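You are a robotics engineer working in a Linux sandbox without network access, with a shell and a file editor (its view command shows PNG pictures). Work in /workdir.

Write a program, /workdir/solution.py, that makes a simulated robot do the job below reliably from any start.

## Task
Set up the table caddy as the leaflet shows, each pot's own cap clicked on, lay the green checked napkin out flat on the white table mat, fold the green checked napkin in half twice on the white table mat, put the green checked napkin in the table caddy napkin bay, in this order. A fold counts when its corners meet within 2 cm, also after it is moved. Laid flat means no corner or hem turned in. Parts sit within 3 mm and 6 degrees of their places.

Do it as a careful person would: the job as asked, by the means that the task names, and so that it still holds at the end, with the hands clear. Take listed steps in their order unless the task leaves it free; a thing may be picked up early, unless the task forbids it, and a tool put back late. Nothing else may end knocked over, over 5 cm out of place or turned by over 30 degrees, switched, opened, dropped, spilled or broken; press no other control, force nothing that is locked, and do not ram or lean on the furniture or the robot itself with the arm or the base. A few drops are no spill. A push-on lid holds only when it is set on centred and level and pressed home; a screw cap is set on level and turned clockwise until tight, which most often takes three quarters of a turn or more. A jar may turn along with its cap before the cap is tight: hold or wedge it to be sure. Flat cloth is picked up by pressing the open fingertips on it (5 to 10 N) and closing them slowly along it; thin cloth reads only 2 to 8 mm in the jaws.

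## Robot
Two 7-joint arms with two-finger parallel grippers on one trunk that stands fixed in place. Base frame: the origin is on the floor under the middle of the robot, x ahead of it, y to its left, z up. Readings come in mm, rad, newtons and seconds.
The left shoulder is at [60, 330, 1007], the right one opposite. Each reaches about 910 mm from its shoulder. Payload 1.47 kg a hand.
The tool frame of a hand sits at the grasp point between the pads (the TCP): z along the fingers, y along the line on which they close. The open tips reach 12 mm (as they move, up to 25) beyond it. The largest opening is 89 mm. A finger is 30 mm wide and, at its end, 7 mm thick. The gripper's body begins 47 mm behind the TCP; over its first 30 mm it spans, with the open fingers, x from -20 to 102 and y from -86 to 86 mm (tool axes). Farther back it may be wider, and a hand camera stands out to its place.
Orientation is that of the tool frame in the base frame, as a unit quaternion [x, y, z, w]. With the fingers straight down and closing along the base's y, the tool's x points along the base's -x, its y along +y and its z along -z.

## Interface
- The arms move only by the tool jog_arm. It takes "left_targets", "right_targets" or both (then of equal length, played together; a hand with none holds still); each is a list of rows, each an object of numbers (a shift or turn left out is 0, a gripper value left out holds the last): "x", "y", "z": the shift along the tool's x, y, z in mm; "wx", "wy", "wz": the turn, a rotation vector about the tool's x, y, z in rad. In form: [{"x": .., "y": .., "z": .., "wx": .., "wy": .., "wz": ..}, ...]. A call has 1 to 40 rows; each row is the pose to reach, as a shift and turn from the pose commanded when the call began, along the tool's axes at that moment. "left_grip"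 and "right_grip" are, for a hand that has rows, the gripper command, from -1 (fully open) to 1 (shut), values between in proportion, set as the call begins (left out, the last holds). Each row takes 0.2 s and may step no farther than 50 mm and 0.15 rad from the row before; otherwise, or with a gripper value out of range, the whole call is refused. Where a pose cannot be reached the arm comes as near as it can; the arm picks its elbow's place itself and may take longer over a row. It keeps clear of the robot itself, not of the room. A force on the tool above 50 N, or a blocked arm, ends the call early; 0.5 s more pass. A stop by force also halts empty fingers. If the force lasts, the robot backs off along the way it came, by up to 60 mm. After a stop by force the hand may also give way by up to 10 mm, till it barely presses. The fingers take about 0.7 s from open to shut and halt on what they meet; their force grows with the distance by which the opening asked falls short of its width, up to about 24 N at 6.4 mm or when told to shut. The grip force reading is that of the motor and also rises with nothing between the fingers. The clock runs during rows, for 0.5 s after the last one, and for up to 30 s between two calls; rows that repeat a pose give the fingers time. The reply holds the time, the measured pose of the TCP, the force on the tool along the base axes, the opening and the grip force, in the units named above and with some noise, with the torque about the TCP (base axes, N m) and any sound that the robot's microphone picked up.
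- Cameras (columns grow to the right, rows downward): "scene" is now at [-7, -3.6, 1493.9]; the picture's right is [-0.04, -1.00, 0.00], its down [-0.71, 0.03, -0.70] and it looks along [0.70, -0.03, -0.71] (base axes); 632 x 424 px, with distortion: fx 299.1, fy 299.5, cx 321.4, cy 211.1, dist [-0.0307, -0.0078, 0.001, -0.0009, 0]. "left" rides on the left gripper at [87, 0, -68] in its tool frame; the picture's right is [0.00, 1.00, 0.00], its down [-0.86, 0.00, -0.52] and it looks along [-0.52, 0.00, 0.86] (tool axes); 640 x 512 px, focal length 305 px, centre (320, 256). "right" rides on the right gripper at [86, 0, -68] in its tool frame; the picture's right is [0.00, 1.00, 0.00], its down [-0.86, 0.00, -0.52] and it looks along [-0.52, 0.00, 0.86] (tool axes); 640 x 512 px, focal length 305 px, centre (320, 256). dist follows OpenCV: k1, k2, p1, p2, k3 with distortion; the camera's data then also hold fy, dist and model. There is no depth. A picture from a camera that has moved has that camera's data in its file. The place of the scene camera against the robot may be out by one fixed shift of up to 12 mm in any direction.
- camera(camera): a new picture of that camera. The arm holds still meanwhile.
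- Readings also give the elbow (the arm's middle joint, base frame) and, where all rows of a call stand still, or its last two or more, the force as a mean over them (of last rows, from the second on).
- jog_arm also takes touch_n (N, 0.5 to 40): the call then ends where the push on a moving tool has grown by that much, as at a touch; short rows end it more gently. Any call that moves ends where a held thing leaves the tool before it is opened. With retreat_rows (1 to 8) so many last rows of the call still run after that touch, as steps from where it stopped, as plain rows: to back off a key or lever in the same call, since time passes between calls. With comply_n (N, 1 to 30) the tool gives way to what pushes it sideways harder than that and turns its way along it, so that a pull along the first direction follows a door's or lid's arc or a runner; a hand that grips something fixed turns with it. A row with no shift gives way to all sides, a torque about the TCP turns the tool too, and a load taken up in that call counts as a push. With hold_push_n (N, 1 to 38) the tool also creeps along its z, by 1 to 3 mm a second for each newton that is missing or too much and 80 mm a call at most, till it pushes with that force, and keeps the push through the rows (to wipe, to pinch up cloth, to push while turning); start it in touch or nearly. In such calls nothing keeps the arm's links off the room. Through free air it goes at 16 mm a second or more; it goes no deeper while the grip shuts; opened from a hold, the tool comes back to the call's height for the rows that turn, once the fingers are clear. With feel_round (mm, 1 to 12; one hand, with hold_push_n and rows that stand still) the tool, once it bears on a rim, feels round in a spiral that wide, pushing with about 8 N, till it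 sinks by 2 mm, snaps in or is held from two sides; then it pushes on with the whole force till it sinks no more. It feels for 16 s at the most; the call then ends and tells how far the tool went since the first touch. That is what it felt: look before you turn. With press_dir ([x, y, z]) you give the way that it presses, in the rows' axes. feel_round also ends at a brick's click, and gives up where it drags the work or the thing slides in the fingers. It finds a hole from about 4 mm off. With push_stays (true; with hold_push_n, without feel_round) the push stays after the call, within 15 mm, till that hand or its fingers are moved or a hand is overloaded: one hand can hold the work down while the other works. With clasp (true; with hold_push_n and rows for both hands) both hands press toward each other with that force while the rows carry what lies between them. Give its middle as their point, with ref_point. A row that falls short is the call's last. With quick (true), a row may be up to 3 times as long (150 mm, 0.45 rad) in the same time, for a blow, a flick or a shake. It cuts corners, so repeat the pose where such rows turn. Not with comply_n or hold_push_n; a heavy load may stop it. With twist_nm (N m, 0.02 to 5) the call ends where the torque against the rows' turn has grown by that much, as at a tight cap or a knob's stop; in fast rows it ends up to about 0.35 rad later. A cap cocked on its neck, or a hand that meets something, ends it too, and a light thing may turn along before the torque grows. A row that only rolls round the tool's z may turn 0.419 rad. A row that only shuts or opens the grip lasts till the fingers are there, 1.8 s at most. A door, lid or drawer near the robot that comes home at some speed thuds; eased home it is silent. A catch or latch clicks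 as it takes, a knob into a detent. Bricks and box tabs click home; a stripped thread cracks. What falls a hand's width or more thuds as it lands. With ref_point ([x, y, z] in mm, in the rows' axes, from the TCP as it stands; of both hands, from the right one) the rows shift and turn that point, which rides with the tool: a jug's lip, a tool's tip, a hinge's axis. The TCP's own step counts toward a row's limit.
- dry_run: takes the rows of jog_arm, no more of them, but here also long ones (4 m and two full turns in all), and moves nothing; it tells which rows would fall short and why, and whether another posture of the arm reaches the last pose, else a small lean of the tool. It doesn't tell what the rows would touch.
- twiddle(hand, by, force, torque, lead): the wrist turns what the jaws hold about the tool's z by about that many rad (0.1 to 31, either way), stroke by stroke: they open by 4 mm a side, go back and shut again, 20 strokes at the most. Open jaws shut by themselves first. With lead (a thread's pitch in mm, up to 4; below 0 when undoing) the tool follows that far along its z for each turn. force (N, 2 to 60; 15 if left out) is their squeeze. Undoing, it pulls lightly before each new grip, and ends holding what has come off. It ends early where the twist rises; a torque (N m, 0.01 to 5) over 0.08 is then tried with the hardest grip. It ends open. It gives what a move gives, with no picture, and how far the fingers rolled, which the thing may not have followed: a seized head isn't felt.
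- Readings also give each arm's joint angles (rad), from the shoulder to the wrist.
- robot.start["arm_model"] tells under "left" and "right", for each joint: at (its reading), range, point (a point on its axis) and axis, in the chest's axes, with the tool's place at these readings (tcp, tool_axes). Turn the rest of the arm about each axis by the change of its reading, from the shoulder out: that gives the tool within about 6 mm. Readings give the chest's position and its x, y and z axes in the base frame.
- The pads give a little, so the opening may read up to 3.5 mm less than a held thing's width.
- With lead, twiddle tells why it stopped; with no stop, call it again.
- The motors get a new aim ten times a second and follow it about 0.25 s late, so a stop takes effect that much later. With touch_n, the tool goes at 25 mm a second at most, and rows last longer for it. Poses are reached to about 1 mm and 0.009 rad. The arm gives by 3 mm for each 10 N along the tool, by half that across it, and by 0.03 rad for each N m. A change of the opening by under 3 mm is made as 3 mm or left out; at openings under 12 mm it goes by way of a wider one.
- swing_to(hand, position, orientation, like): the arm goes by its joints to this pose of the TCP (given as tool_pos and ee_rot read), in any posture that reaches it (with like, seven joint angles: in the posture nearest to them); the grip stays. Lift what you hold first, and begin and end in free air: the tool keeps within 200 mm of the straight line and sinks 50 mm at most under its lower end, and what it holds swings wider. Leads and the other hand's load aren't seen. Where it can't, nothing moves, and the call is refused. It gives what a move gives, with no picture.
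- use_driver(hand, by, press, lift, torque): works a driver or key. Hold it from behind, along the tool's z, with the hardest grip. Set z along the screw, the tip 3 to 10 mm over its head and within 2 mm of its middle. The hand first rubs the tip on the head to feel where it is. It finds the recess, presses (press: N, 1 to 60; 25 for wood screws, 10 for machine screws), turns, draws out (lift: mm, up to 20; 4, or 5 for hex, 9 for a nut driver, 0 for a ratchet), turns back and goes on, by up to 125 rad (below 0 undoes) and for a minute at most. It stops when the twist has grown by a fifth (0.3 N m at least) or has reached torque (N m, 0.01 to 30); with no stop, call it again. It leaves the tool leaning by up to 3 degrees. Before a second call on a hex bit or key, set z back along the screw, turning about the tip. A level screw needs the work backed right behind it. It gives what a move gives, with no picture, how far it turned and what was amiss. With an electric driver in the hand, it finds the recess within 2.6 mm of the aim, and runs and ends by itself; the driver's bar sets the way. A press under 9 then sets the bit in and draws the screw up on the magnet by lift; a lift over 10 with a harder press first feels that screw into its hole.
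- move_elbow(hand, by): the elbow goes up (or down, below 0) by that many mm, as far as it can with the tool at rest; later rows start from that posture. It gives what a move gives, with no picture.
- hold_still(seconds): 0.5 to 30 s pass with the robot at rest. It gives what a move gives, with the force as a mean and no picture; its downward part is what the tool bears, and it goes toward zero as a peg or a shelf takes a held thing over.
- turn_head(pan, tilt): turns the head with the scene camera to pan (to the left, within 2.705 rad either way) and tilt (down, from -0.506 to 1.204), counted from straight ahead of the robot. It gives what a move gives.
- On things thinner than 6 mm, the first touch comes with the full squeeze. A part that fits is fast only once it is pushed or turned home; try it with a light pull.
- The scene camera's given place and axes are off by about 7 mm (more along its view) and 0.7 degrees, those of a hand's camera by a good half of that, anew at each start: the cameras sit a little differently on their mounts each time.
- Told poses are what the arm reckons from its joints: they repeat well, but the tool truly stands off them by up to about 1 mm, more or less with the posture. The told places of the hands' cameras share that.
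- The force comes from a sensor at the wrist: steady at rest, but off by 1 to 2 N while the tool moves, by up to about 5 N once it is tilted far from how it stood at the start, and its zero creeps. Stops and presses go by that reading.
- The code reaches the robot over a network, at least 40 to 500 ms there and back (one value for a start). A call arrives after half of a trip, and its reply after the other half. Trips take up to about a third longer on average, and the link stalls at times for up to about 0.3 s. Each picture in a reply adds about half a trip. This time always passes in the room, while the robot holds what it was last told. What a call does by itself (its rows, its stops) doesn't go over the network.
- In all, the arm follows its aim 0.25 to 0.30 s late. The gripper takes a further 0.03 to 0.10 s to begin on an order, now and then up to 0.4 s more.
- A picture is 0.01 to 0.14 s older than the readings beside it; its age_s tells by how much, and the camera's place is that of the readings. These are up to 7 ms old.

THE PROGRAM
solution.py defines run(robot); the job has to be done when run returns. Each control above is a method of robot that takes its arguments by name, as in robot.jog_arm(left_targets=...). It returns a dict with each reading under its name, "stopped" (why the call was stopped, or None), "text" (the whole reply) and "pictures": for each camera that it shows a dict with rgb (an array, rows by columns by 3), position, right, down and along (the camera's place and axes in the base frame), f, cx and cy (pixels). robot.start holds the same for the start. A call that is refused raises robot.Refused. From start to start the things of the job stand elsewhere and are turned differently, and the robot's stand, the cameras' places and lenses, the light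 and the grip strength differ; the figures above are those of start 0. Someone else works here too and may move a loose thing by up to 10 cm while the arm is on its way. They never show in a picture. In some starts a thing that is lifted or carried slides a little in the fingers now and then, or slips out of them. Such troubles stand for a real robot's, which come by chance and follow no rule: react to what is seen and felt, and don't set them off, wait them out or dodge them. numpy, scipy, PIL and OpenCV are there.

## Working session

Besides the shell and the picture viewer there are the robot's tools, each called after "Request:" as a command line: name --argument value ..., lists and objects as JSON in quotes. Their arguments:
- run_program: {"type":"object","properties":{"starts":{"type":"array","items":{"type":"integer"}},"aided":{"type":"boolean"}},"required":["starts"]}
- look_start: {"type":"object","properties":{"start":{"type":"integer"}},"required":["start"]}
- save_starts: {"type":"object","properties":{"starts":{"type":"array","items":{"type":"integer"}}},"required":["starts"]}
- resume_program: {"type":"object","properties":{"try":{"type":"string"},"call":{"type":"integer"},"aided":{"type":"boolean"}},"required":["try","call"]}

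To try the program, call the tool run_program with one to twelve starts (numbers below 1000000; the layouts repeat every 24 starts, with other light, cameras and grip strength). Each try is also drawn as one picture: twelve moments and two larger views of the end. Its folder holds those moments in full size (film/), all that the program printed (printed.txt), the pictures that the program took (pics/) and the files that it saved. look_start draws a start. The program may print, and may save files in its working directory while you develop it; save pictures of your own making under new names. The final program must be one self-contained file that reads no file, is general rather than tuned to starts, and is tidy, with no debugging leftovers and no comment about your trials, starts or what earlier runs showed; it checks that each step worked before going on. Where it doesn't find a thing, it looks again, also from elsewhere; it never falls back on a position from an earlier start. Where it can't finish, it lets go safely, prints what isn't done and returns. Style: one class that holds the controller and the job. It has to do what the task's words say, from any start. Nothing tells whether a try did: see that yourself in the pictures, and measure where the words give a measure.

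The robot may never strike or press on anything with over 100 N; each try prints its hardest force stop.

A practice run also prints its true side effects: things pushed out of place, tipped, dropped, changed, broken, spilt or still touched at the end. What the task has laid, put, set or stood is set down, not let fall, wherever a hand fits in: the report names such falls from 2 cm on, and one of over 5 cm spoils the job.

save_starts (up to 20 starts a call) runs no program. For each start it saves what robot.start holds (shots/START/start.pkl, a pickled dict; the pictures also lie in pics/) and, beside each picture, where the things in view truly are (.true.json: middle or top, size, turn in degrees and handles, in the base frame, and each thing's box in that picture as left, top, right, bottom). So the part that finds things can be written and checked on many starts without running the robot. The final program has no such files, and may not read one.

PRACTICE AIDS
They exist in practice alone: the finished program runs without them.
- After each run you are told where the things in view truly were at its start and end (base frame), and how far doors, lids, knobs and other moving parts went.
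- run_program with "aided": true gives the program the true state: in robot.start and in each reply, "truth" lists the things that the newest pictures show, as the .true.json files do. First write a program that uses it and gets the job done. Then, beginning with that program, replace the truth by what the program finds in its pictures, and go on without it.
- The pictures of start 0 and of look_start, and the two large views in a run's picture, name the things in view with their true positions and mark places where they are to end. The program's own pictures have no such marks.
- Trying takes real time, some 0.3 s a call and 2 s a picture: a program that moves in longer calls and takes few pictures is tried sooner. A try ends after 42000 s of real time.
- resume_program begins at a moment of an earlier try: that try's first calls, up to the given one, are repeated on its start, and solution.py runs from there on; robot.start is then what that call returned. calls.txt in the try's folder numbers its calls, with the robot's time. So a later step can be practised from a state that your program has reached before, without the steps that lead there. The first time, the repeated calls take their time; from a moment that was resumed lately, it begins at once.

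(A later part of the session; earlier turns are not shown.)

```bash
cd /workdir && ls && wc -l src/*.py dev/*.py && cat tools/build.sh
```

```text
__pycache__
dev
pics
runs
shots
solution.py
src
start0
tools
view
   109 src/a_head.py
   134 src/b_arms.py
   171 src/c_sight.py
   250 src/d_caddy.py
   102 src/e_cloth_sight.py
    93 src/f_cloth_hands.py
   174 src/g_napkin.py
    48 src/z_job.py
   116 dev/base.py
    36 dev/c1.py
    42 dev/c2.py
    39 dev/c3.py
    39 dev/c4.py
   129 dev/core.py
    24 dev/e1.py
   172 dev/e10.py
   171 dev/e11.py
    20 dev/e2.py
    21 dev/e3.py
    38 dev/e4.py
    82 dev/e5.py
    72 dev/e6.py
   106 dev/e7.py
   136 dev/e8.py
    70 dev/e9.py
   113 dev/fit.py
    49 dev/hook.py
    35 dev/k1.py
    22 dev/k2.py
    58 dev/p1.py
    33 dev/vis.py
     4 dev/which.py
  2708 total
# build.sh [final | extra dev files...]
cd /workdir
if [ "$1" = final ]; then cat src/*.py > solution.py; else cat src/*.py dev/hook.py "$@" > solution.py; fi
python3 -m py_compile solution.py && wc -l solution.py
```

```bash
cd /workdir && cat src/a_head.py src/b_arms.py
```

```text
"""Set up the table caddy, then spread the napkin, fold it twice and lay it in the caddy's bay.

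Lengths are in mm and angles in degrees, in the robot's base frame. A hand's pose is
[x, y, z, yaw, lean x, lean y]: the place of its closed fingertips, the heading of its camera
side, and the way and angle that the fingers point off straight down.
"""
import cv2
import numpy as np
from scipy.ndimage import gaussian_filter1d, median_filter
from scipy.optimize import least_squares
from scipy.spatial.transform import Rotation

LEFT, RIGHT = 'left', 'right'
HANDS = (LEFT, RIGHT)
SIDE = {LEFT: 1, RIGHT: -1}
SHOULDER = {LEFT: np.array([60., 330., 1007.]), RIGHT: np.array([60., -330., 1007.])}
UPPER_ARM, FOREARM, WRIST_OFFSET, WRIST_TO_TIP = 297.7, 351.2, 76., 271.
TIP = 24.                        # from the TCP to the closed fingertips
CAMERA = np.array([86., 0., -68. - TIP])
WIDE = 89.
UP = np.array([0., 0., 1.])

# Heights of the table, the parts board, the caddy's floor, its wells' rim and a fitted cap's foot.
TABLE, BOARD, FLOOR, RIM, CAP_SEAT = 740., 748., 746., 762., 797.
WELL_PITCH, WELLS_TO_BAY = 66., 134.
MAT, NAPKIN, STRIPE = 380., 333., 9.         # the mat's and the napkin's side, a pale stripe's width
COLOURS = ('white', 'red', 'green')          # salt, pepper, picks: the leaflet's order, left to right
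CAP_HOLES = {'white': (8, 7.3), 'red': (8, 7.3), 'green': (1, 9.)}   # count, distance from the middle

# Folding: how far a hem hangs over the table's edge, and how the fingers take it and let it go.
OVERHANG, SCOOP_TILT, SCOOP_OPENING = 23., 50, 52
HOLD, OVERHANG2, TURN_OPENING = 83, 23., 44
SPLAY = {LEFT: 0, RIGHT: 16}
SCOOP_POSTURE = {LEFT: [1.1, 0.6, -0.7, 2.6, 0.1, -0.7, 2.1], RIGHT: [1.2, 0.6, -0.55, 2.5, 0., -0.7, 2.3]}
RELEASE_Z, RELEASE_OPENING, TAB_FALL = 760, 24, 29
RELEASE = ((8, 0, 10), (12, 0, 45), (-30, 0, 110))
BAY_SPLAY = 5
BAY_WAY = ((280, 925, 0), (260, 900, 0), (170, 865, 10), (90, 815, 25), (20, 790, 28), (-56, 768, 28))
LAY = (((375, 1070), (372, 1052)), 25, ((255, 1000), (20, 775), (-10, 756)), 35)
PARK = (680, 390)

# Round things as convex pieces, each a list of rings (radius, height).
NECK = [[(15, 49.8), (15, 58.4), (13.6, 60)], [(11.9, 60)]]
SHAPES = {
    'pot': [[(17.4, 0), (17.9, 1), (17.9, 49.8)]] + NECK,
    'sunk pot': [[(17.9, RIM - FLOOR), (17.9, 49.8)]] + NECK,
    'cap': [[(18, 0), (17.6, 12.1), (16.1, 14)], [(16.1, 14)]],
    'well': [[(18.6, 0)]],
}
CIRCLE = np.array([[np.cos(a), np.sin(a), 0] for a in np.linspace(0, 2 * np.pi, 48, endpoint=False)])

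# The table as a grid of places to search.
CELL = 2.
GRID = np.stack(np.meshgrid(np.arange(440, 1020, CELL), np.arange(-680, 560, CELL), indexing='ij'), -1)


def unit(v):
    return np.asarray(v, float) / max(np.linalg.norm(v), 1e-9)


def gap(a, b):
    """Distance between two places, seen from above."""
    return float(np.hypot(a[0] - b[0], a[1] - b[1]))


def heading(v):
    return float(np.degrees(np.arctan2(v[1], v[0])))


def toward(angle):
    return np.array([np.cos(np.radians(angle)), np.sin(np.radians(angle))])


def wrap(angle, period=360):
    return (angle + period / 2) % period - period / 2


def pose(xy, z, yaw, lean=(0, 0)):
    return np.array([xy[0], xy[1], z, yaw, lean[0], lean[1]], float)


def moved(q, shift):
    return q + np.r_[shift, np.zeros(len(q) - len(shift))]


def raised(q, dz):
    return moved(q, dz * UP)


def attitude(q):
    """The tool frame's orientation at a pose."""
    return (Rotation.from_rotvec([q[5], -q[4], 0], degrees=True)
            * Rotation.from_euler('xz', [180, q[3]], degrees=True))


class CaddyJob:
    """Drives both arms through the job. A step that goes wrong raises RuntimeError and is tried again."""

    def __init__(self, robot):
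        self.robot = robot
        self.state = dict(robot.start)
        self.heard_snap = False
        self.mount = np.zeros(6)         # how the right camera sits off its told place
        self.caddy = None                # (middle well, heading from the wells into the bay)
        self.slots = ['well'] * 3        # what tops each well: 'well', 'sunk pot' or 'cap'
        self.parts = {}                  # (kind, colour): foot of a part that is still loose
        self.board_yaw = 0.
        self.carried = None              # (foot in the tool frame, where it was taken from)
        self.mat = self.edge = None      # the mat's middle, the x of the table's front edge

    # ------------------------------------------------------------------ arms

    def call(self, name, **args):
        try:
            reply = getattr(self.robot, name)(**args)
        except self.robot.Refused as refusal:
            raise RuntimeError(f'{name} was refused: {refusal}') from refusal
        self.state.update(reply)
        self.heard_snap |= any('heard' in line and ('snap' in line or 'click' in line)
                               for line in reply['text'].splitlines())
        return reply

    def frame(self, hand):
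        return np.array(self.state[hand + '_tool_pos'], float), Rotation.from_quat(self.state[hand + '_ee_rot'])

    def width(self, hand):
        return self.state[hand + '_grip_width']

    def at(self, hand):
        """The hand's measured pose."""
        tcp, turn = self.frame(hand)
        return self.pose_of(hand, tcp + TIP * turn.apply(UP), turn)

    @staticmethod
    def pose_of(hand, tip, turn):
        """The pose with the fingertips at a place and the tool frame turned so."""
        fingers = turn.apply(UP)
        lean = unit(fingers[:2]) * np.degrees(np.arccos(np.clip(-fingers[2], -1, 1)))
        upright = Rotation.from_rotvec([lean[1], -lean[0], 0], degrees=True).inv() * turn
        outward = heading(tip - SHOULDER[hand])
        return pose(tip, tip[2], outward + wrap(heading(upright.apply([1, 0, 0])) - outward), lean)

    @staticmethod
    def posture(hand, q):
        """How far the wrist is from the shoulder at a pose, and how far the upper arm tips forward."""
        fingers = attitude(q).apply(UP)
        wrist = q[:3] - WRIST_TO_TIP * fingers - SHOULDER[hand]
        wrist -= WRIST_OFFSET * unit(wrist - fingers * (wrist @ fingers))
        span = np.linalg.norm(wrist)
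        bend = (UPPER_ARM ** 2 + span ** 2 - FOREARM ** 2) / (2 * UPPER_ARM * span)
        return span, np.degrees(np.arccos(wrist[2] / span) - np.arccos(np.clip(bend, -1, 1)))

    def within_reach(self, hand, q, span):
        """The pose, leant outward till the arm reaches it or inward till the elbow stays in front."""
        if span is None:
            return q
        q = q.copy()
        offset = q[:3] - SHOULDER[hand]
        outward = unit(offset[:2])
        most = 74 + heading([np.linalg.norm(offset[:2]), offset[2]])
        while self.posture(hand, q)[0] > span and q[4:] @ outward < most:
            q[4:] += 0.5 * outward
        while self.posture(hand, q)[1] < 26.2 and self.posture(hand, q)[0] < span - 3 and q[4:] @ outward > -40:
            q[4:] -= 0.5 * outward
        return q

    def rows_along(self, paths, step, span):
        """Tool frames, a row apart, along each hand's list of poses; span None keeps their leans."""
        def frames(poses):
            return {h: (q[:3] - TIP * attitude(q).apply(UP), attitude(q)) for h, q in poses.items()}

        def pieces(a, b, length, angle):
            return int(np.ceil(max(max(np.linalg.norm(b[h][0] - a[h][0]) / length,
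                                       (a[h][1].inv() * b[h][1]).magnitude() / angle, 1e-6) for h in a)))

        here = {h: self.at(h) for h in paths}
        knots = [{h: self.frame(h) for h in paths}]
        for leg in zip(*paths.values()):
            there = {h: self.within_reach(h, q, span) for h, q in zip(paths, leg)}
            count = max(pieces(frames(here), frames(there), step, 0.14),
                        *(int(abs(there[h][3] - here[h][3]) / 8) + 1 for h in paths))
            knots += [frames({h: self.within_reach(h, here[h] + (there[h] - here[h]) * i / count, span and span + 15)
                              for h in paths}) for i in range(1, count)] + [frames(there)]
            here = there
        rows = []
        for a, b in zip(knots, knots[1:]):
            count = pieces(a, b, min(49, 1.3 * step), 0.147)
            rows += [{h: (a[h][0] + (b[h][0] - a[h][0]) * i / count,
                          a[h][1] * Rotation.from_rotvec((a[h][1].inv() * b[h][1]).as_rotvec() * i / count))
                      for h in paths} for i in range(1, count + 1)]
        return rows

    def jog(self, rows, grip, **options):
        """Play rows of tool frames in one call; grip is the opening that all its hands take."""
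        for hand in rows[0]:
            tcp, turn = self.frame(hand)
            steps = [np.r_[turn.inv().apply(row[hand][0] - tcp), (turn.inv() * row[hand][1]).as_rotvec()] for row in rows]
            options[hand + '_targets'] = [dict(zip(('x', 'y', 'z', 'wx', 'wy', 'wz'), s.tolist())) for s in steps]
            if grip is not None:
                options[hand + '_grip'] = 1 - 2 * grip / WIDE
        return self.call('jog_arm', **options)['stopped']

    def move(self, paths, grip=None, step=48, span=605, wait=0, **options):
        """Take the hands through their poses in free air, after so many rows of waiting for the grip."""
        rows = [{h: self.frame(h) for h in paths}] * wait + self.rows_along(paths, step, span)
        while rows:
            stopped = self.jog(rows[:40], grip, **options)
            if stopped:
                raise RuntimeError(f'a move was stopped: {stopped}')
            rows = rows[39:] if len(rows) > 40 else []

    def shift(self, shifts, rows=1, grip=None, **options):
        """Shift the hands in straight lines; returns why the call ended early, if it did."""
        start = {h: self.frame(h) for h in shifts}
        return self.jog([{h: (start[h][0] + np.asarray(shifts[h], float) * i / rows, start[h][1]) for h in shifts}
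                         for i in range(1, rows + 1)], grip, **options)

    def grip(self, hand, opening):
        self.shift({hand: 0 * UP}, grip=opening)

    def rise(self, hands, z, grip=None):
        """Take the hands straight up to at least this height."""
        for _ in range(3):
            lacking = {h: max(z - self.at(h)[2], 0) * UP for h in hands}
            most = max(shift[2] for shift in lacking.values())
            if most < 5 or not self.shift(lacking, int(most / 40) + 1, grip):
                return

    def press_down(self, hand):
        """Straight down, in the hand's tool axes."""
        return self.frame(hand)[1].inv().apply(-UP).tolist()

    def swing(self, hand, q, like=None):
        """Go to a pose by the joints, ending near the given joint angles, else with the elbow up and in front."""
        if like is None:
            q = self.within_reach(hand, q, 605)
            outward = heading(q[:3] - SHOULDER[hand])
            like = [-SIDE[hand] * np.radians(outward), 0.4, 0, 1.4, 0, 1.0, SIDE[hand] * np.radians(wrap(q[3] - outward))]
        try:
            self.call('swing_to', hand=hand, position=(q[:3] - TIP * attitude(q).apply(UP)).tolist(),
                      orientation=attitude(q).as_quat().tolist(), like=like)
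        except RuntimeError:
            self.move({hand: [q]}, span=None)
```

```bash
cd /workdir && cat src/c_sight.py
```

```text
    # ------------------------------------------------------------------ sight

    def look(self):
        """A picture from the right hand's camera, with the log of its colours and the hand's state."""
        told = self.call('camera', camera=RIGHT)['pictures'][RIGHT]
        return self.remounted({
            'told': np.array([told[k] for k in ('position', 'right', 'down', 'along')], float),
            'lens': np.array([[told['f'], 0, told['cx']], [0, told.get('fy', told['f']), told['cy']], [0, 0, 1]]),
            'dist': np.array(told.get('dist', np.zeros(5)), float),
            'log': np.log(cv2.GaussianBlur(told['rgb'].astype(np.float32), (0, 0), 0.7) + 12),
            'hand': self.frame(RIGHT), 'opening': self.width(RIGHT)}, self.mount)

    @staticmethod
    def remounted(pic, mount):
        """The picture with its camera's place corrected by a shift and a turn (as a shift at 300 mm)."""
        axes = pic['told'][1:]
        return {**pic, 'eye': pic['told'][0] + mount[:3] @ axes,
                'axes': Rotation.from_rotvec(mount[3:] / 300).as_matrix() @ axes}

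    @staticmethod
    def view_from(eye, yaw, lean=31):
        """The pose that puts the camera at a place; with the full lean it looks straight down."""
        q = pose(eye, eye[2], yaw, lean * toward(yaw))
        return moved(q, -attitude(q).apply(CAMERA))

    @staticmethod
    def project(pic, points):
        seen = (points - pic['eye']) @ pic['axes'].T
        x, y = (np.clip(seen[..., i] / np.maximum(seen[..., 2], 1), -2, 2) for i in (0, 1))
        k1, k2, p1, p2, k3 = pic['dist']
        r = x * x + y * y
        bent = np.stack([x * k + 2 * p1 * x * y + p2 * (r + 2 * x * x), y * k + p1 * (r + 2 * y * y) + 2 * p2 * x * y], -1)
        return bent * pic['lens'].diagonal()[:2] + pic['lens'][:2, 2]

    @staticmethod
    def rays(pic, pixels):
        flat = cv2.undistortPoints(np.asarray(pixels, float)[:, None], pic['lens'], pic['dist'])[:, 0]
        return flat @ pic['axes'][:2] + pic['axes'][2]

    @staticmethod
    def sample(image, pixels):
        pixels = np.asarray(pixels, np.float32)
        values = cv2.remap(image, pixels.reshape(-1, pixels.shape[-2], 2), None, cv2.INTER_LINEAR,
                           borderMode=cv2.BORDER_REPLICATE)
        return values.reshape(pixels.shape[:-1] + image.shape[2:])

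    def in_view(self, pic, points):
        """Which points lie in the picture and are not behind the hand's own fingers."""
        pixels = self.project(pic, points)
        rows, columns = pic['log'].shape[:2]
        clear = (pixels > 2).all(-1) & (pixels < [columns - 3, 0.91 * rows]).all(-1)
        tcp, turn = pic['hand']
        eye, way = (pic['eye'] - tcp) @ turn.as_matrix(), (points - pic['eye']) @ turn.as_matrix()
        for face in (17, 6, -6, -17):
            _, across, along = np.moveaxis(eye + way * (face - eye[0]) / np.minimum(way[..., :1], -1e-3), -1, 0)
            beside = np.abs(across) - pic['opening'] / 2
            clear &= ~((along < TIP) & (beside > -1.5) & (beside < 12 + 0.8 * (TIP - along)))
        return clear

    def plan_view(self, pic, image, z):
        """The image laid on the table grid at a height, and which of the grid the picture shows."""
        points = np.dstack([GRID, np.full(GRID.shape[:2], z)])
        return self.sample(image, self.project(pic, points)), self.in_view(pic, points)

    @staticmethod
    def tint(pic, colour):
        """How much each pixel has a part's colour, from 0 to 1."""
        red, green, blue = np.moveaxis(pic['log'], 2, 0)
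        if colour == 'white':
            share = np.minimum((blue - np.median(blue) - 0.35) / 0.2, (blue - red + 0.5) / 0.15)
        else:
            share = (red - green - 0.45) / 0.15 if colour == 'red' else (green - red - 0.02) / 0.12
        return np.clip(share, 0, 1).astype(np.float32)

    @staticmethod
    def ring_mean(plan, inner, outer):
        size = int(outer / CELL) + 1
        radius = np.hypot(*np.mgrid[-size:size + 1, -size:size + 1]) * CELL
        kernel = ((radius >= inner) & (radius <= outer)).astype(np.float32)
        return cv2.filter2D(plan.astype(np.float32), -1, kernel / kernel.sum())

    def top_map(self, pics, kind, colour, foot):
        """For each place, how well such a thing's top fits there in all pictures that show the place."""
        z, maps = foot + SHAPES[kind][-1][0][1], []
        for pic in pics:
            if kind == 'well':
                plan, shown = self.plan_view(pic, pic['log'][..., 1], z)
                fits = np.minimum(2 * (self.ring_mean(plan, 20, 25) - self.ring_mean(plan, 10, 17)), 1)
            else:
                plan, shown = self.plan_view(pic, self.tint(pic, colour), z)
                filled = cv2.morphologyEx(plan, cv2.MORPH_CLOSE, np.ones((13, 13)))
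                fits = self.ring_mean(filled, 0, 14) - 0.7 * self.ring_mean(plan, 19, 24)
            maps.append(np.where(self.ring_mean(shown, 0, 18) > 0.8, fits, 9))
        views = np.sum(np.array(maps) < 9, axis=0)
        weight = np.select([views == 0, views < min(2, len(pics))], [0, 0.3 if kind == 'pot' else 0.8], 1)
        return (np.maximum(np.min(maps, axis=0), 0) * weight).astype(np.float32)

    def outline(self, pic, kind, foot, turn):
        """Pixels along a round thing's visible edges, and their outward normals."""
        pixels, normals = np.zeros((0, 2)), np.zeros((0, 2))
        for piece in SHAPES[kind]:
            rings = foot + turn.apply(np.vstack([radius * CIRCLE + z * UP for radius, z in piece]))
            hull = cv2.convexHull(self.project(pic, rings).astype(np.float32))[:, 0]
            sides = np.roll(hull, -1, axis=0) - hull
            ends = np.r_[0, np.cumsum(np.linalg.norm(sides, axis=1))]
            walked = np.arange(0, ends[-1], 2.5)
            side = np.searchsorted(ends, walked, 'right') - 1
            along = sides[side] / np.diff(ends)[side, None]
            edge, outward = hull[side] + along * (walked - ends[side])[:, None], along[:, ::-1] * [1, -1]
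            bare = (pixels @ outward.T - (edge * outward).sum(1) > -1).any(1)
            pixels, normals = np.vstack([pixels[bare], edge]), np.vstack([normals[bare], outward])
        return pixels, normals

    def fit(self, pic, kind, foot, reach, rise=0., turn=Rotation.identity()):
        """Move a thing's outline onto the picture's edges. Returns its foot and the edges' support."""
        guess = foot = np.array(foot, float)
        for scale in (1, 0.4, 0.12):
            if not self.in_view(pic, foot + turn.apply(SHAPES[kind][-1][0][1] * UP + 12 * CIRCLE)).any():
                return foot, 0.
            pixels, normals = self.outline(pic, kind, foot, turn)
            sight = foot + turn.apply(0.7 * SHAPES[kind][0][-1][1] * UP) - pic['eye']
            depth = sight @ pic['axes'][2]
            points = pic['eye'] + self.rays(pic, pixels) * depth
            shown = self.in_view(pic, points)
            if shown.mean() < 0.5:
                return foot, 0.
            pixels, normals, points = pixels[shown], normals[shown], points[shown]
            slopes = np.array([((self.project(pic, points + axis) - pixels) * normals).sum(1) for axis in np.eye(3)])
            steps = np.linspace(-scale, scale, 15)
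            shifts = np.stack(np.meshgrid(steps * reach, steps * reach, steps * rise if rise else 0), -1).reshape(-1, 3)
            shifts[:, :2] += shifts[:, 2:] * sight[:2] / sight[2]
            offsets = shifts @ slopes
            line = np.arange(offsets.min() - 1, offsets.max() + 1, 0.25)
            half = max(0.7, reach * scale * pic['lens'][0, 0] / depth / 7)
            outer, inner = (self.sample(pic['log'], pixels[:, None] + (line + d)[:, None] * normals[:, None])
                            for d in (half, -half))
            contrast = np.linalg.norm(outer - inner, axis=2)
            edges = contrast / (contrast + 0.3)
            support = edges[np.arange(len(pixels)), np.rint((offsets - line[0]) * 4).astype(int)].mean(1)
            best = np.argmax(support - 0.005 * np.linalg.norm(foot + shifts - guess, axis=1))
            foot = foot + shifts[best]
        return foot, support[best]

    def match(self, pic, kind, colour, foot, reach, rise=0.):
        """The foot of such a thing near a place, and by how much the picture bears it out."""
        foot, support = self.fit(pic, kind, foot, reach, rise)
        top = foot + SHAPES[kind][-1][0][1] * UP

        def ring(image, radius):
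            return self.sample(image, self.project(pic, top + radius * CIRCLE)).mean()

        if kind == 'well':
            likely = ring(pic['log'][..., 1], 22) - ring(pic['log'][..., 1], 15) > 0.2
        else:
            likely = ring(self.tint(pic, colour), 13.3) > 0.3
        return foot, max(support - 0.27, 0) if likely else 0

    def confirm(self, pic, kind, colour, foot, reach=7., rise=0.):
        """The thing's exact foot if the picture shows it near there, else None."""
        foot, merit = self.match(pic, kind, colour, foot, reach, rise)
        return foot if merit else None

    def hole_heading(self, pic, colour, foot):
        """The direction from a cap's middle to its hole, or to one of its ring of holes."""
        count, distance = CAP_HOLES[colour]
        ring = np.c_[toward(np.arange(360.)).T, np.zeros(360)]
        points = foot + 14 * UP + (distance + np.linspace(-1, 1, 5))[:, None, None] * ring
        shade = self.sample(pic['log'].mean(2), self.project(pic, points)).mean(0).reshape(count, -1).mean(0)
        return float(np.argmin(gaussian_filter1d(shade, 6, mode='wrap') - gaussian_filter1d(shade, 25, mode='wrap')))
```

```bash
cd /workdir && cat src/d_caddy.py
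```

```text
    # ------------------------------------------------------------------ finding the caddy and its parts

    def slot(self, index, kind=None):
        """The foot of what tops a well, or of such a thing once it is there."""
        middle, inward = self.caddy
        z = {'well': RIM, 'sunk pot': FLOOR, 'cap': CAP_SEAT}[kind or self.slots[index]]
        return np.r_[middle + (1 - index) * WELL_PITCH * toward(inward + 90), z]

    def find_caddy(self, pics):
        """Search for the row of wells, with what stands in them. Returns whether it was found."""
        feet = {'well': RIM, 'sunk pot': FLOOR, 'cap': CAP_SEAT}
        maps = [self.top_map(pics, kind, colour, feet[kind]) for kind, colour in zip(self.slots, COLOURS)]
        best = (0.3, None)
        for inward in range(-60, 61, 2):
            dx, dy = toward(inward + 90) * WELL_PITCH / CELL
            row = np.prod([cv2.warpAffine(m, np.array([[1, 0, k * dy], [0, 1, k * dx]]), m.shape[::-1])
                           for m, k in zip(maps, (-1, 0, 1))], axis=0) ** (1 / 3)
            if row.max() > best[0]:
                best = (row.max(), (GRID.reshape(-1, 2)[row.argmax()], inward))
        if best[1] is None:
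            return False
        self.caddy = best[1]
        return any(self.track_caddy(pic, 2) for pic in pics)

    def track_caddy(self, pic, least):
        """Correct the caddy's place if the picture shows at least so many wells' tops near it."""
        found = {i: self.confirm(pic, self.slots[i], COLOURS[i], self.slot(i)) for i in range(3)}
        found = {i: foot[:2] for i, foot in found.items() if foot is not None}
        if len(found) < least:
            return False
        inward = heading(found[min(found)] - found[max(found)]) - 90 if len(found) > 1 else self.caddy[1]
        self.caddy = (np.mean([xy - (1 - i) * WELL_PITCH * toward(inward + 90) for i, xy in found.items()], axis=0), inward)
        return True

    def find_parts(self, pics):
        """Search for the pots and caps that are still loose."""
        self.parts = {}
        for index, colour in enumerate(COLOURS):
            pot = self.slot(index)
            for kind in {'well': ('pot', 'cap'), 'sunk pot': ('cap',), 'cap': ()}[self.slots[index]]:
                tops = self.top_map(pics, kind, colour, BOARD)
                tops[np.linalg.norm(GRID - pot[:2], axis=2) < 35] = 0
                best = 0
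                for _ in range(5):
                    likeness, foot = tops.max(), np.r_[GRID.reshape(-1, 2)[tops.argmax()], BOARD]
                    tops[np.linalg.norm(GRID - foot[:2], axis=2) < 25] = 0
                    found = [self.match(pic, kind, colour, foot, 10) for pic in pics if likeness > 0.25]
                    merit = likeness * sum(merit for _, merit in found)
                    if merit > best:
                        best, self.parts[kind, colour] = merit, np.median([f for f, m in found if m], axis=0)
                pot = self.parts.get((kind, colour), pot)

    def calibrate(self, pics):
        """Work out how the camera sits on the hand from how the wells and parts agree between pictures."""
        things = [('well', None, self.slot(i)) for i in range(3)] + [(*key, foot) for key, foot in self.parts.items()]
        feet = np.array([foot for _, _, foot in things])
        tops = np.array([SHAPES[kind][0][-1][1] * UP for kind, _, _ in things])
        for reach in (10, 4):
            sightings = []
            for pic in (self.remounted(p, self.mount) for p in pics):
                found = {i: self.confirm(pic, kind, colour, feet[i], reach) for i, (kind, colour, _) in enumerate(things)
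                         if self.in_view(pic, feet[i] + tops[i] + 20 * CIRCLE).all()}
                sightings += [(pic, i, self.project(pic, foot + tops[i])) for i, foot in found.items() if foot is not None]

            def misfit(v):
                points = np.c_[v[6:].reshape(-1, 2), feet[:, 2]] + tops
                return np.concatenate([v[:6] / 15] + [self.project(self.remounted(pic, v[:6]), points[i]) - pixel
                                                      for pic, i, pixel in sightings])

            solution = least_squares(misfit, np.r_[self.mount, feet[:, :2].ravel()], loss='soft_l1', f_scale=0.5).x
            self.mount, feet[:, :2] = solution[:6], solution[6:].reshape(-1, 2)

    def survey(self, need=None):
        """Look at the caddy and the loose parts from three sides, and from elsewhere while one is missing."""
        self.rise([RIGHT], 880)
        for aside in ((0, 0), (0, -90), (10, 130), (-50, 290)):
            pics = []
            for eye, yaw, lean in (((660, -340, 1060), -70, 31), ((720, -460, 1040), 0, 22), ((690, -270, 1060), 90, 22)):
                self.move({RIGHT: [self.view_from(moved(np.array(eye, float), aside), yaw, lean)]},
                          None if self.carried else WIDE, span=None)
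                pics.append(self.look())
            if not self.find_caddy(pics) and (need is None or self.caddy is None):
                continue
            self.find_parts(pics)
            if not self.mount.any():
                self.calibrate(pics)
                pics = [self.remounted(pic, self.mount) for pic in pics]
                self.find_caddy(pics)
                self.find_parts(pics)
            if need is None or need in self.parts:
                return
        raise RuntimeError('the %s was not found' % (' '.join(need[::-1]) if need else 'caddy'))

    # ------------------------------------------------------------------ pots and caps

    def grip_pose(self, point, goal, turn):
        """The least tilted pose that grips a round part at a point and, turned, also reaches its goal."""
        for tilt in range(0, 36, 2):
            for swerve in (0, -15, 15, -30, -45, -60):
                yaw = self.board_yaw + swerve
                ends = [pose(p, p[2], a, tilt * toward(a)) for p, a in ((point, yaw), (goal, yaw + turn))]
                if all(self.posture(RIGHT, raised(q, dz))[0] < 618 for q in ends for dz in (0, 90)):
                    return ends[0]
        raise RuntimeError('a part is out of reach')

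    def wanted_turn(self, pic=None, colour=None, foot=None, usual=None):
        """How far a part is to be turned: from the board's way to the caddy's, a cap with its holes in line."""
        usual = self.caddy[1] + 90 - self.board_yaw if usual is None else usual
        if pic is None:
            return usual
        holes = self.caddy[1] - 90 - self.hole_heading(pic, colour, foot)
        return usual + wrap(holes - usual, 360 / CAP_HOLES[colour][0])

    def held_foot(self):
        tcp, turn = self.frame(RIGHT)
        return tcp + turn.apply(self.carried[0])

    def carrying_pose(self, foot, turn=0.):
        """The pose that brings the held part's foot to a place, turned about the vertical."""
        q = self.at(RIGHT)
        q = pose(foot, foot[2], q[3] + turn, np.linalg.norm(q[4:]) * toward(heading(q[4:]) + turn))
        return moved(q, attitude(q).apply(TIP * UP - self.carried[0]))

    def check_held(self):
        if not 30 < self.width(RIGHT) < 40:
            raise RuntimeError('the part is not in the fingers')

    def pick_part(self, kind, colour):
        """Grip a loose pot or cap. Returns how far it is to be turned."""
        if (kind, colour) not in self.parts:
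            self.survey((kind, colour))
        foot = self.parts.pop((kind, colour))
        hold = (27 if kind == 'pot' else 2) * UP
        goal = self.slot(COLOURS.index(colour), 'sunk pot' if kind == 'pot' else 'cap') + hold
        turn = self.wanted_turn()
        q = self.grip_pose(foot + hold, goal, turn)
        hover = pose(q, foot[2] + (100 if kind == 'pot' else 75), q[3], q[4:])
        self.rise([RIGHT], 850)
        self.move({RIGHT: [pose(q, max(hover[2], 850), q[3], q[4:]), hover]}, 58, span=None)
        pic = self.look()
        foot = self.confirm(pic, kind, colour, foot, 8, 12)
        if foot is None:
            raise RuntimeError(f'the {colour} {kind} is not where it was seen')
        level = min((TABLE, BOARD, RIM), key=lambda z: abs(z - foot[2]))
        if abs(level - foot[2]) < 5:
            foot = pic['eye'] + (foot - pic['eye']) * (level - pic['eye'][2]) / (foot[2] - pic['eye'][2])
            foot = self.fit(pic, kind, foot, 3)[0]
        if kind == 'cap':
            turn = self.wanted_turn(pic, colour, foot)
        q = self.grip_pose(foot + hold, goal, turn)
        q = raised(q, 0 if kind == 'pot' else 13 * np.sin(np.radians(np.linalg.norm(q[4:]))))
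        self.move({RIGHT: [raised(q, 45 if kind == 'pot' else 24)]}, step=30, span=None)
        if kind == 'pot':
            blocked = self.shift({RIGHT: q[:3] - self.at(RIGHT)[:3]}, 8, touch_n=5)
        else:
            self.shift({RIGHT: q[:3] - self.at(RIGHT)[:3] - (8 if foot[2] < RIM + 5 else 0) * UP}, 12, touch_n=3)
            blocked = self.at(RIGHT)[2] > q[2] + 5
            if foot[2] < RIM + 5:
                self.shift({RIGHT: 3.5 * UP})
        if blocked:
            raise RuntimeError(f'the fingers met something above the {colour} {kind}')
        self.grip(RIGHT, 0)
        self.check_held()
        tcp, tool = self.frame(RIGHT)
        self.carried = (tool.inv().apply(foot - tcp) * [1, 0, 1], q)
        return turn

    def carry(self, foot, turn, low):
        """Take the held part to a place, at the low height where no pot stands in the way."""
        start = self.held_foot()
        way = np.linspace(start[:2], foot[:2], 30)
        pots = [xy for (kind, _), xy in self.parts.items() if kind == 'pot']
        pots += [self.slot(i) for i in range(3) if self.slots[i] != 'well']
        z = 826 if any(gap(p, pot) < 50 for p in way for pot in pots) else low
        self.move({RIGHT: [self.carrying_pose(np.r_[start[:2], max(z, start[2])]),
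                           self.carrying_pose(np.r_[foot[:2], z], turn)]}, step=35, span=None)
        self.check_held()

    def seat_part(self, kind, colour, turn):
        """Put the held pot in its well, or the held cap on its pot, and let go."""
        index = COLOURS.index(colour)
        rim, seat, push = (RIM, FLOOR, 6) if kind == 'pot' else (FLOOR + 60, CAP_SEAT + 1, 13)
        yaw = self.at(RIGHT)[3] + turn - self.caddy[1]
        for _ in range(4):
            aim = yaw + self.caddy[1]
            self.carry(self.slot(index)[:2] - 34 * toward(aim), aim - self.at(RIGHT)[3], rim + 20)
            pic = self.look()
            target = self.confirm(pic, self.slots[index], colour, self.slot(index), 9)
            if target is None:
                self.survey()
                self.move({RIGHT: [pose(self.slot(index), 900, aim, np.linalg.norm(self.carried[1][4:]) * toward(aim))]}, span=None)
                continue
            self.track_caddy(pic, 1)
            foot, support = self.fit(pic, kind, self.held_foot(), 6, 9)
            if support > 0.25:
                tcp, tool = self.frame(RIGHT)
                self.carried = (tool.inv().apply(foot - tcp), self.carried[1])
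            turn = self.wanted_turn(pic, colour, foot, 0.) if kind == 'cap' else 0.
            self.move({RIGHT: [self.carrying_pose(np.r_[target[:2], z], turn) for z in (foot[2], rim + 4)]}, step=25, span=None)
            self.shift({RIGHT: np.r_[target[:2], seat - 4] - self.held_foot()}, 9, touch_n=push)
            if self.held_foot()[2] > seat + 4:
                self.shift({RIGHT: 0 * UP}, 2, hold_push_n=max(push, 10), press_dir=self.press_down(RIGHT), feel_round=4)
            self.check_held()
            if self.held_foot()[2] < seat + 4:
                self.grip(RIGHT, 52)
                self.carried = None
                return
        raise RuntimeError(f'the {colour} {kind} did not go into its place')

    def put_pot(self, colour):
        index = COLOURS.index(colour)
        self.seat_part('pot', colour, self.pick_part('pot', colour))
        self.rise([RIGHT], 850)
        if self.confirm(self.look(), 'sunk pot', colour, self.slot(index, 'sunk pot'), 6) is None:
            raise RuntimeError(f'the {colour} pot is not standing in its well')
        self.slots[index] = 'sunk pot'

    def put_cap(self, colour):
        """Set a cap on its pot, turn its holes in line and press it till it clicks."""
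        index = COLOURS.index(colour)
        turn = self.pick_part('cap', colour)
        self.heard_snap = False
        self.seat_part('cap', colour, turn)
        q = self.at(RIGHT)
        for tries_left in (2, 1, 0):
            self.rise([RIGHT], 860)
            pic = self.look()
            foot = self.confirm(pic, 'cap', colour, self.slot(index, 'cap') + UP, 6)
            if foot is None:
                raise RuntimeError(f'the {colour} cap is not sitting on its pot')
            turn = self.wanted_turn(pic, colour, foot, 0.)
            if abs(turn) < 3.5 or not tries_left:
                break
            self.move({RIGHT: [pose(foot, q[2] + dz, q[3], q[4:]) for dz in (30, 0)]}, step=25, span=None)
            self.grip(RIGHT, 0)
            q = pose(foot, q[2], q[3] + turn, np.linalg.norm(q[4:]) * toward(heading(q[4:]) + turn))
            self.move({RIGHT: [q]}, span=None)
            self.grip(RIGHT, 52)
        self.move({RIGHT: [pose(foot, foot[2] + dz, q[3]) for dz in (45, 19)]}, 0, step=25, span=625, wait=2)
        for force in (30, 40, 40):
            self.shift({RIGHT: -24 * UP}, 14, touch_n=force)
            pressed = self.at(RIGHT)[2] < CAP_SEAT + 18
            if self.heard_snap:
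                break
        self.rise([RIGHT], 860)
        if not (self.heard_snap and pressed):
            self.parts['cap', colour] = foot
            raise RuntimeError(f'the {colour} cap did not click on')
        self.slots[index] = 'cap'
```

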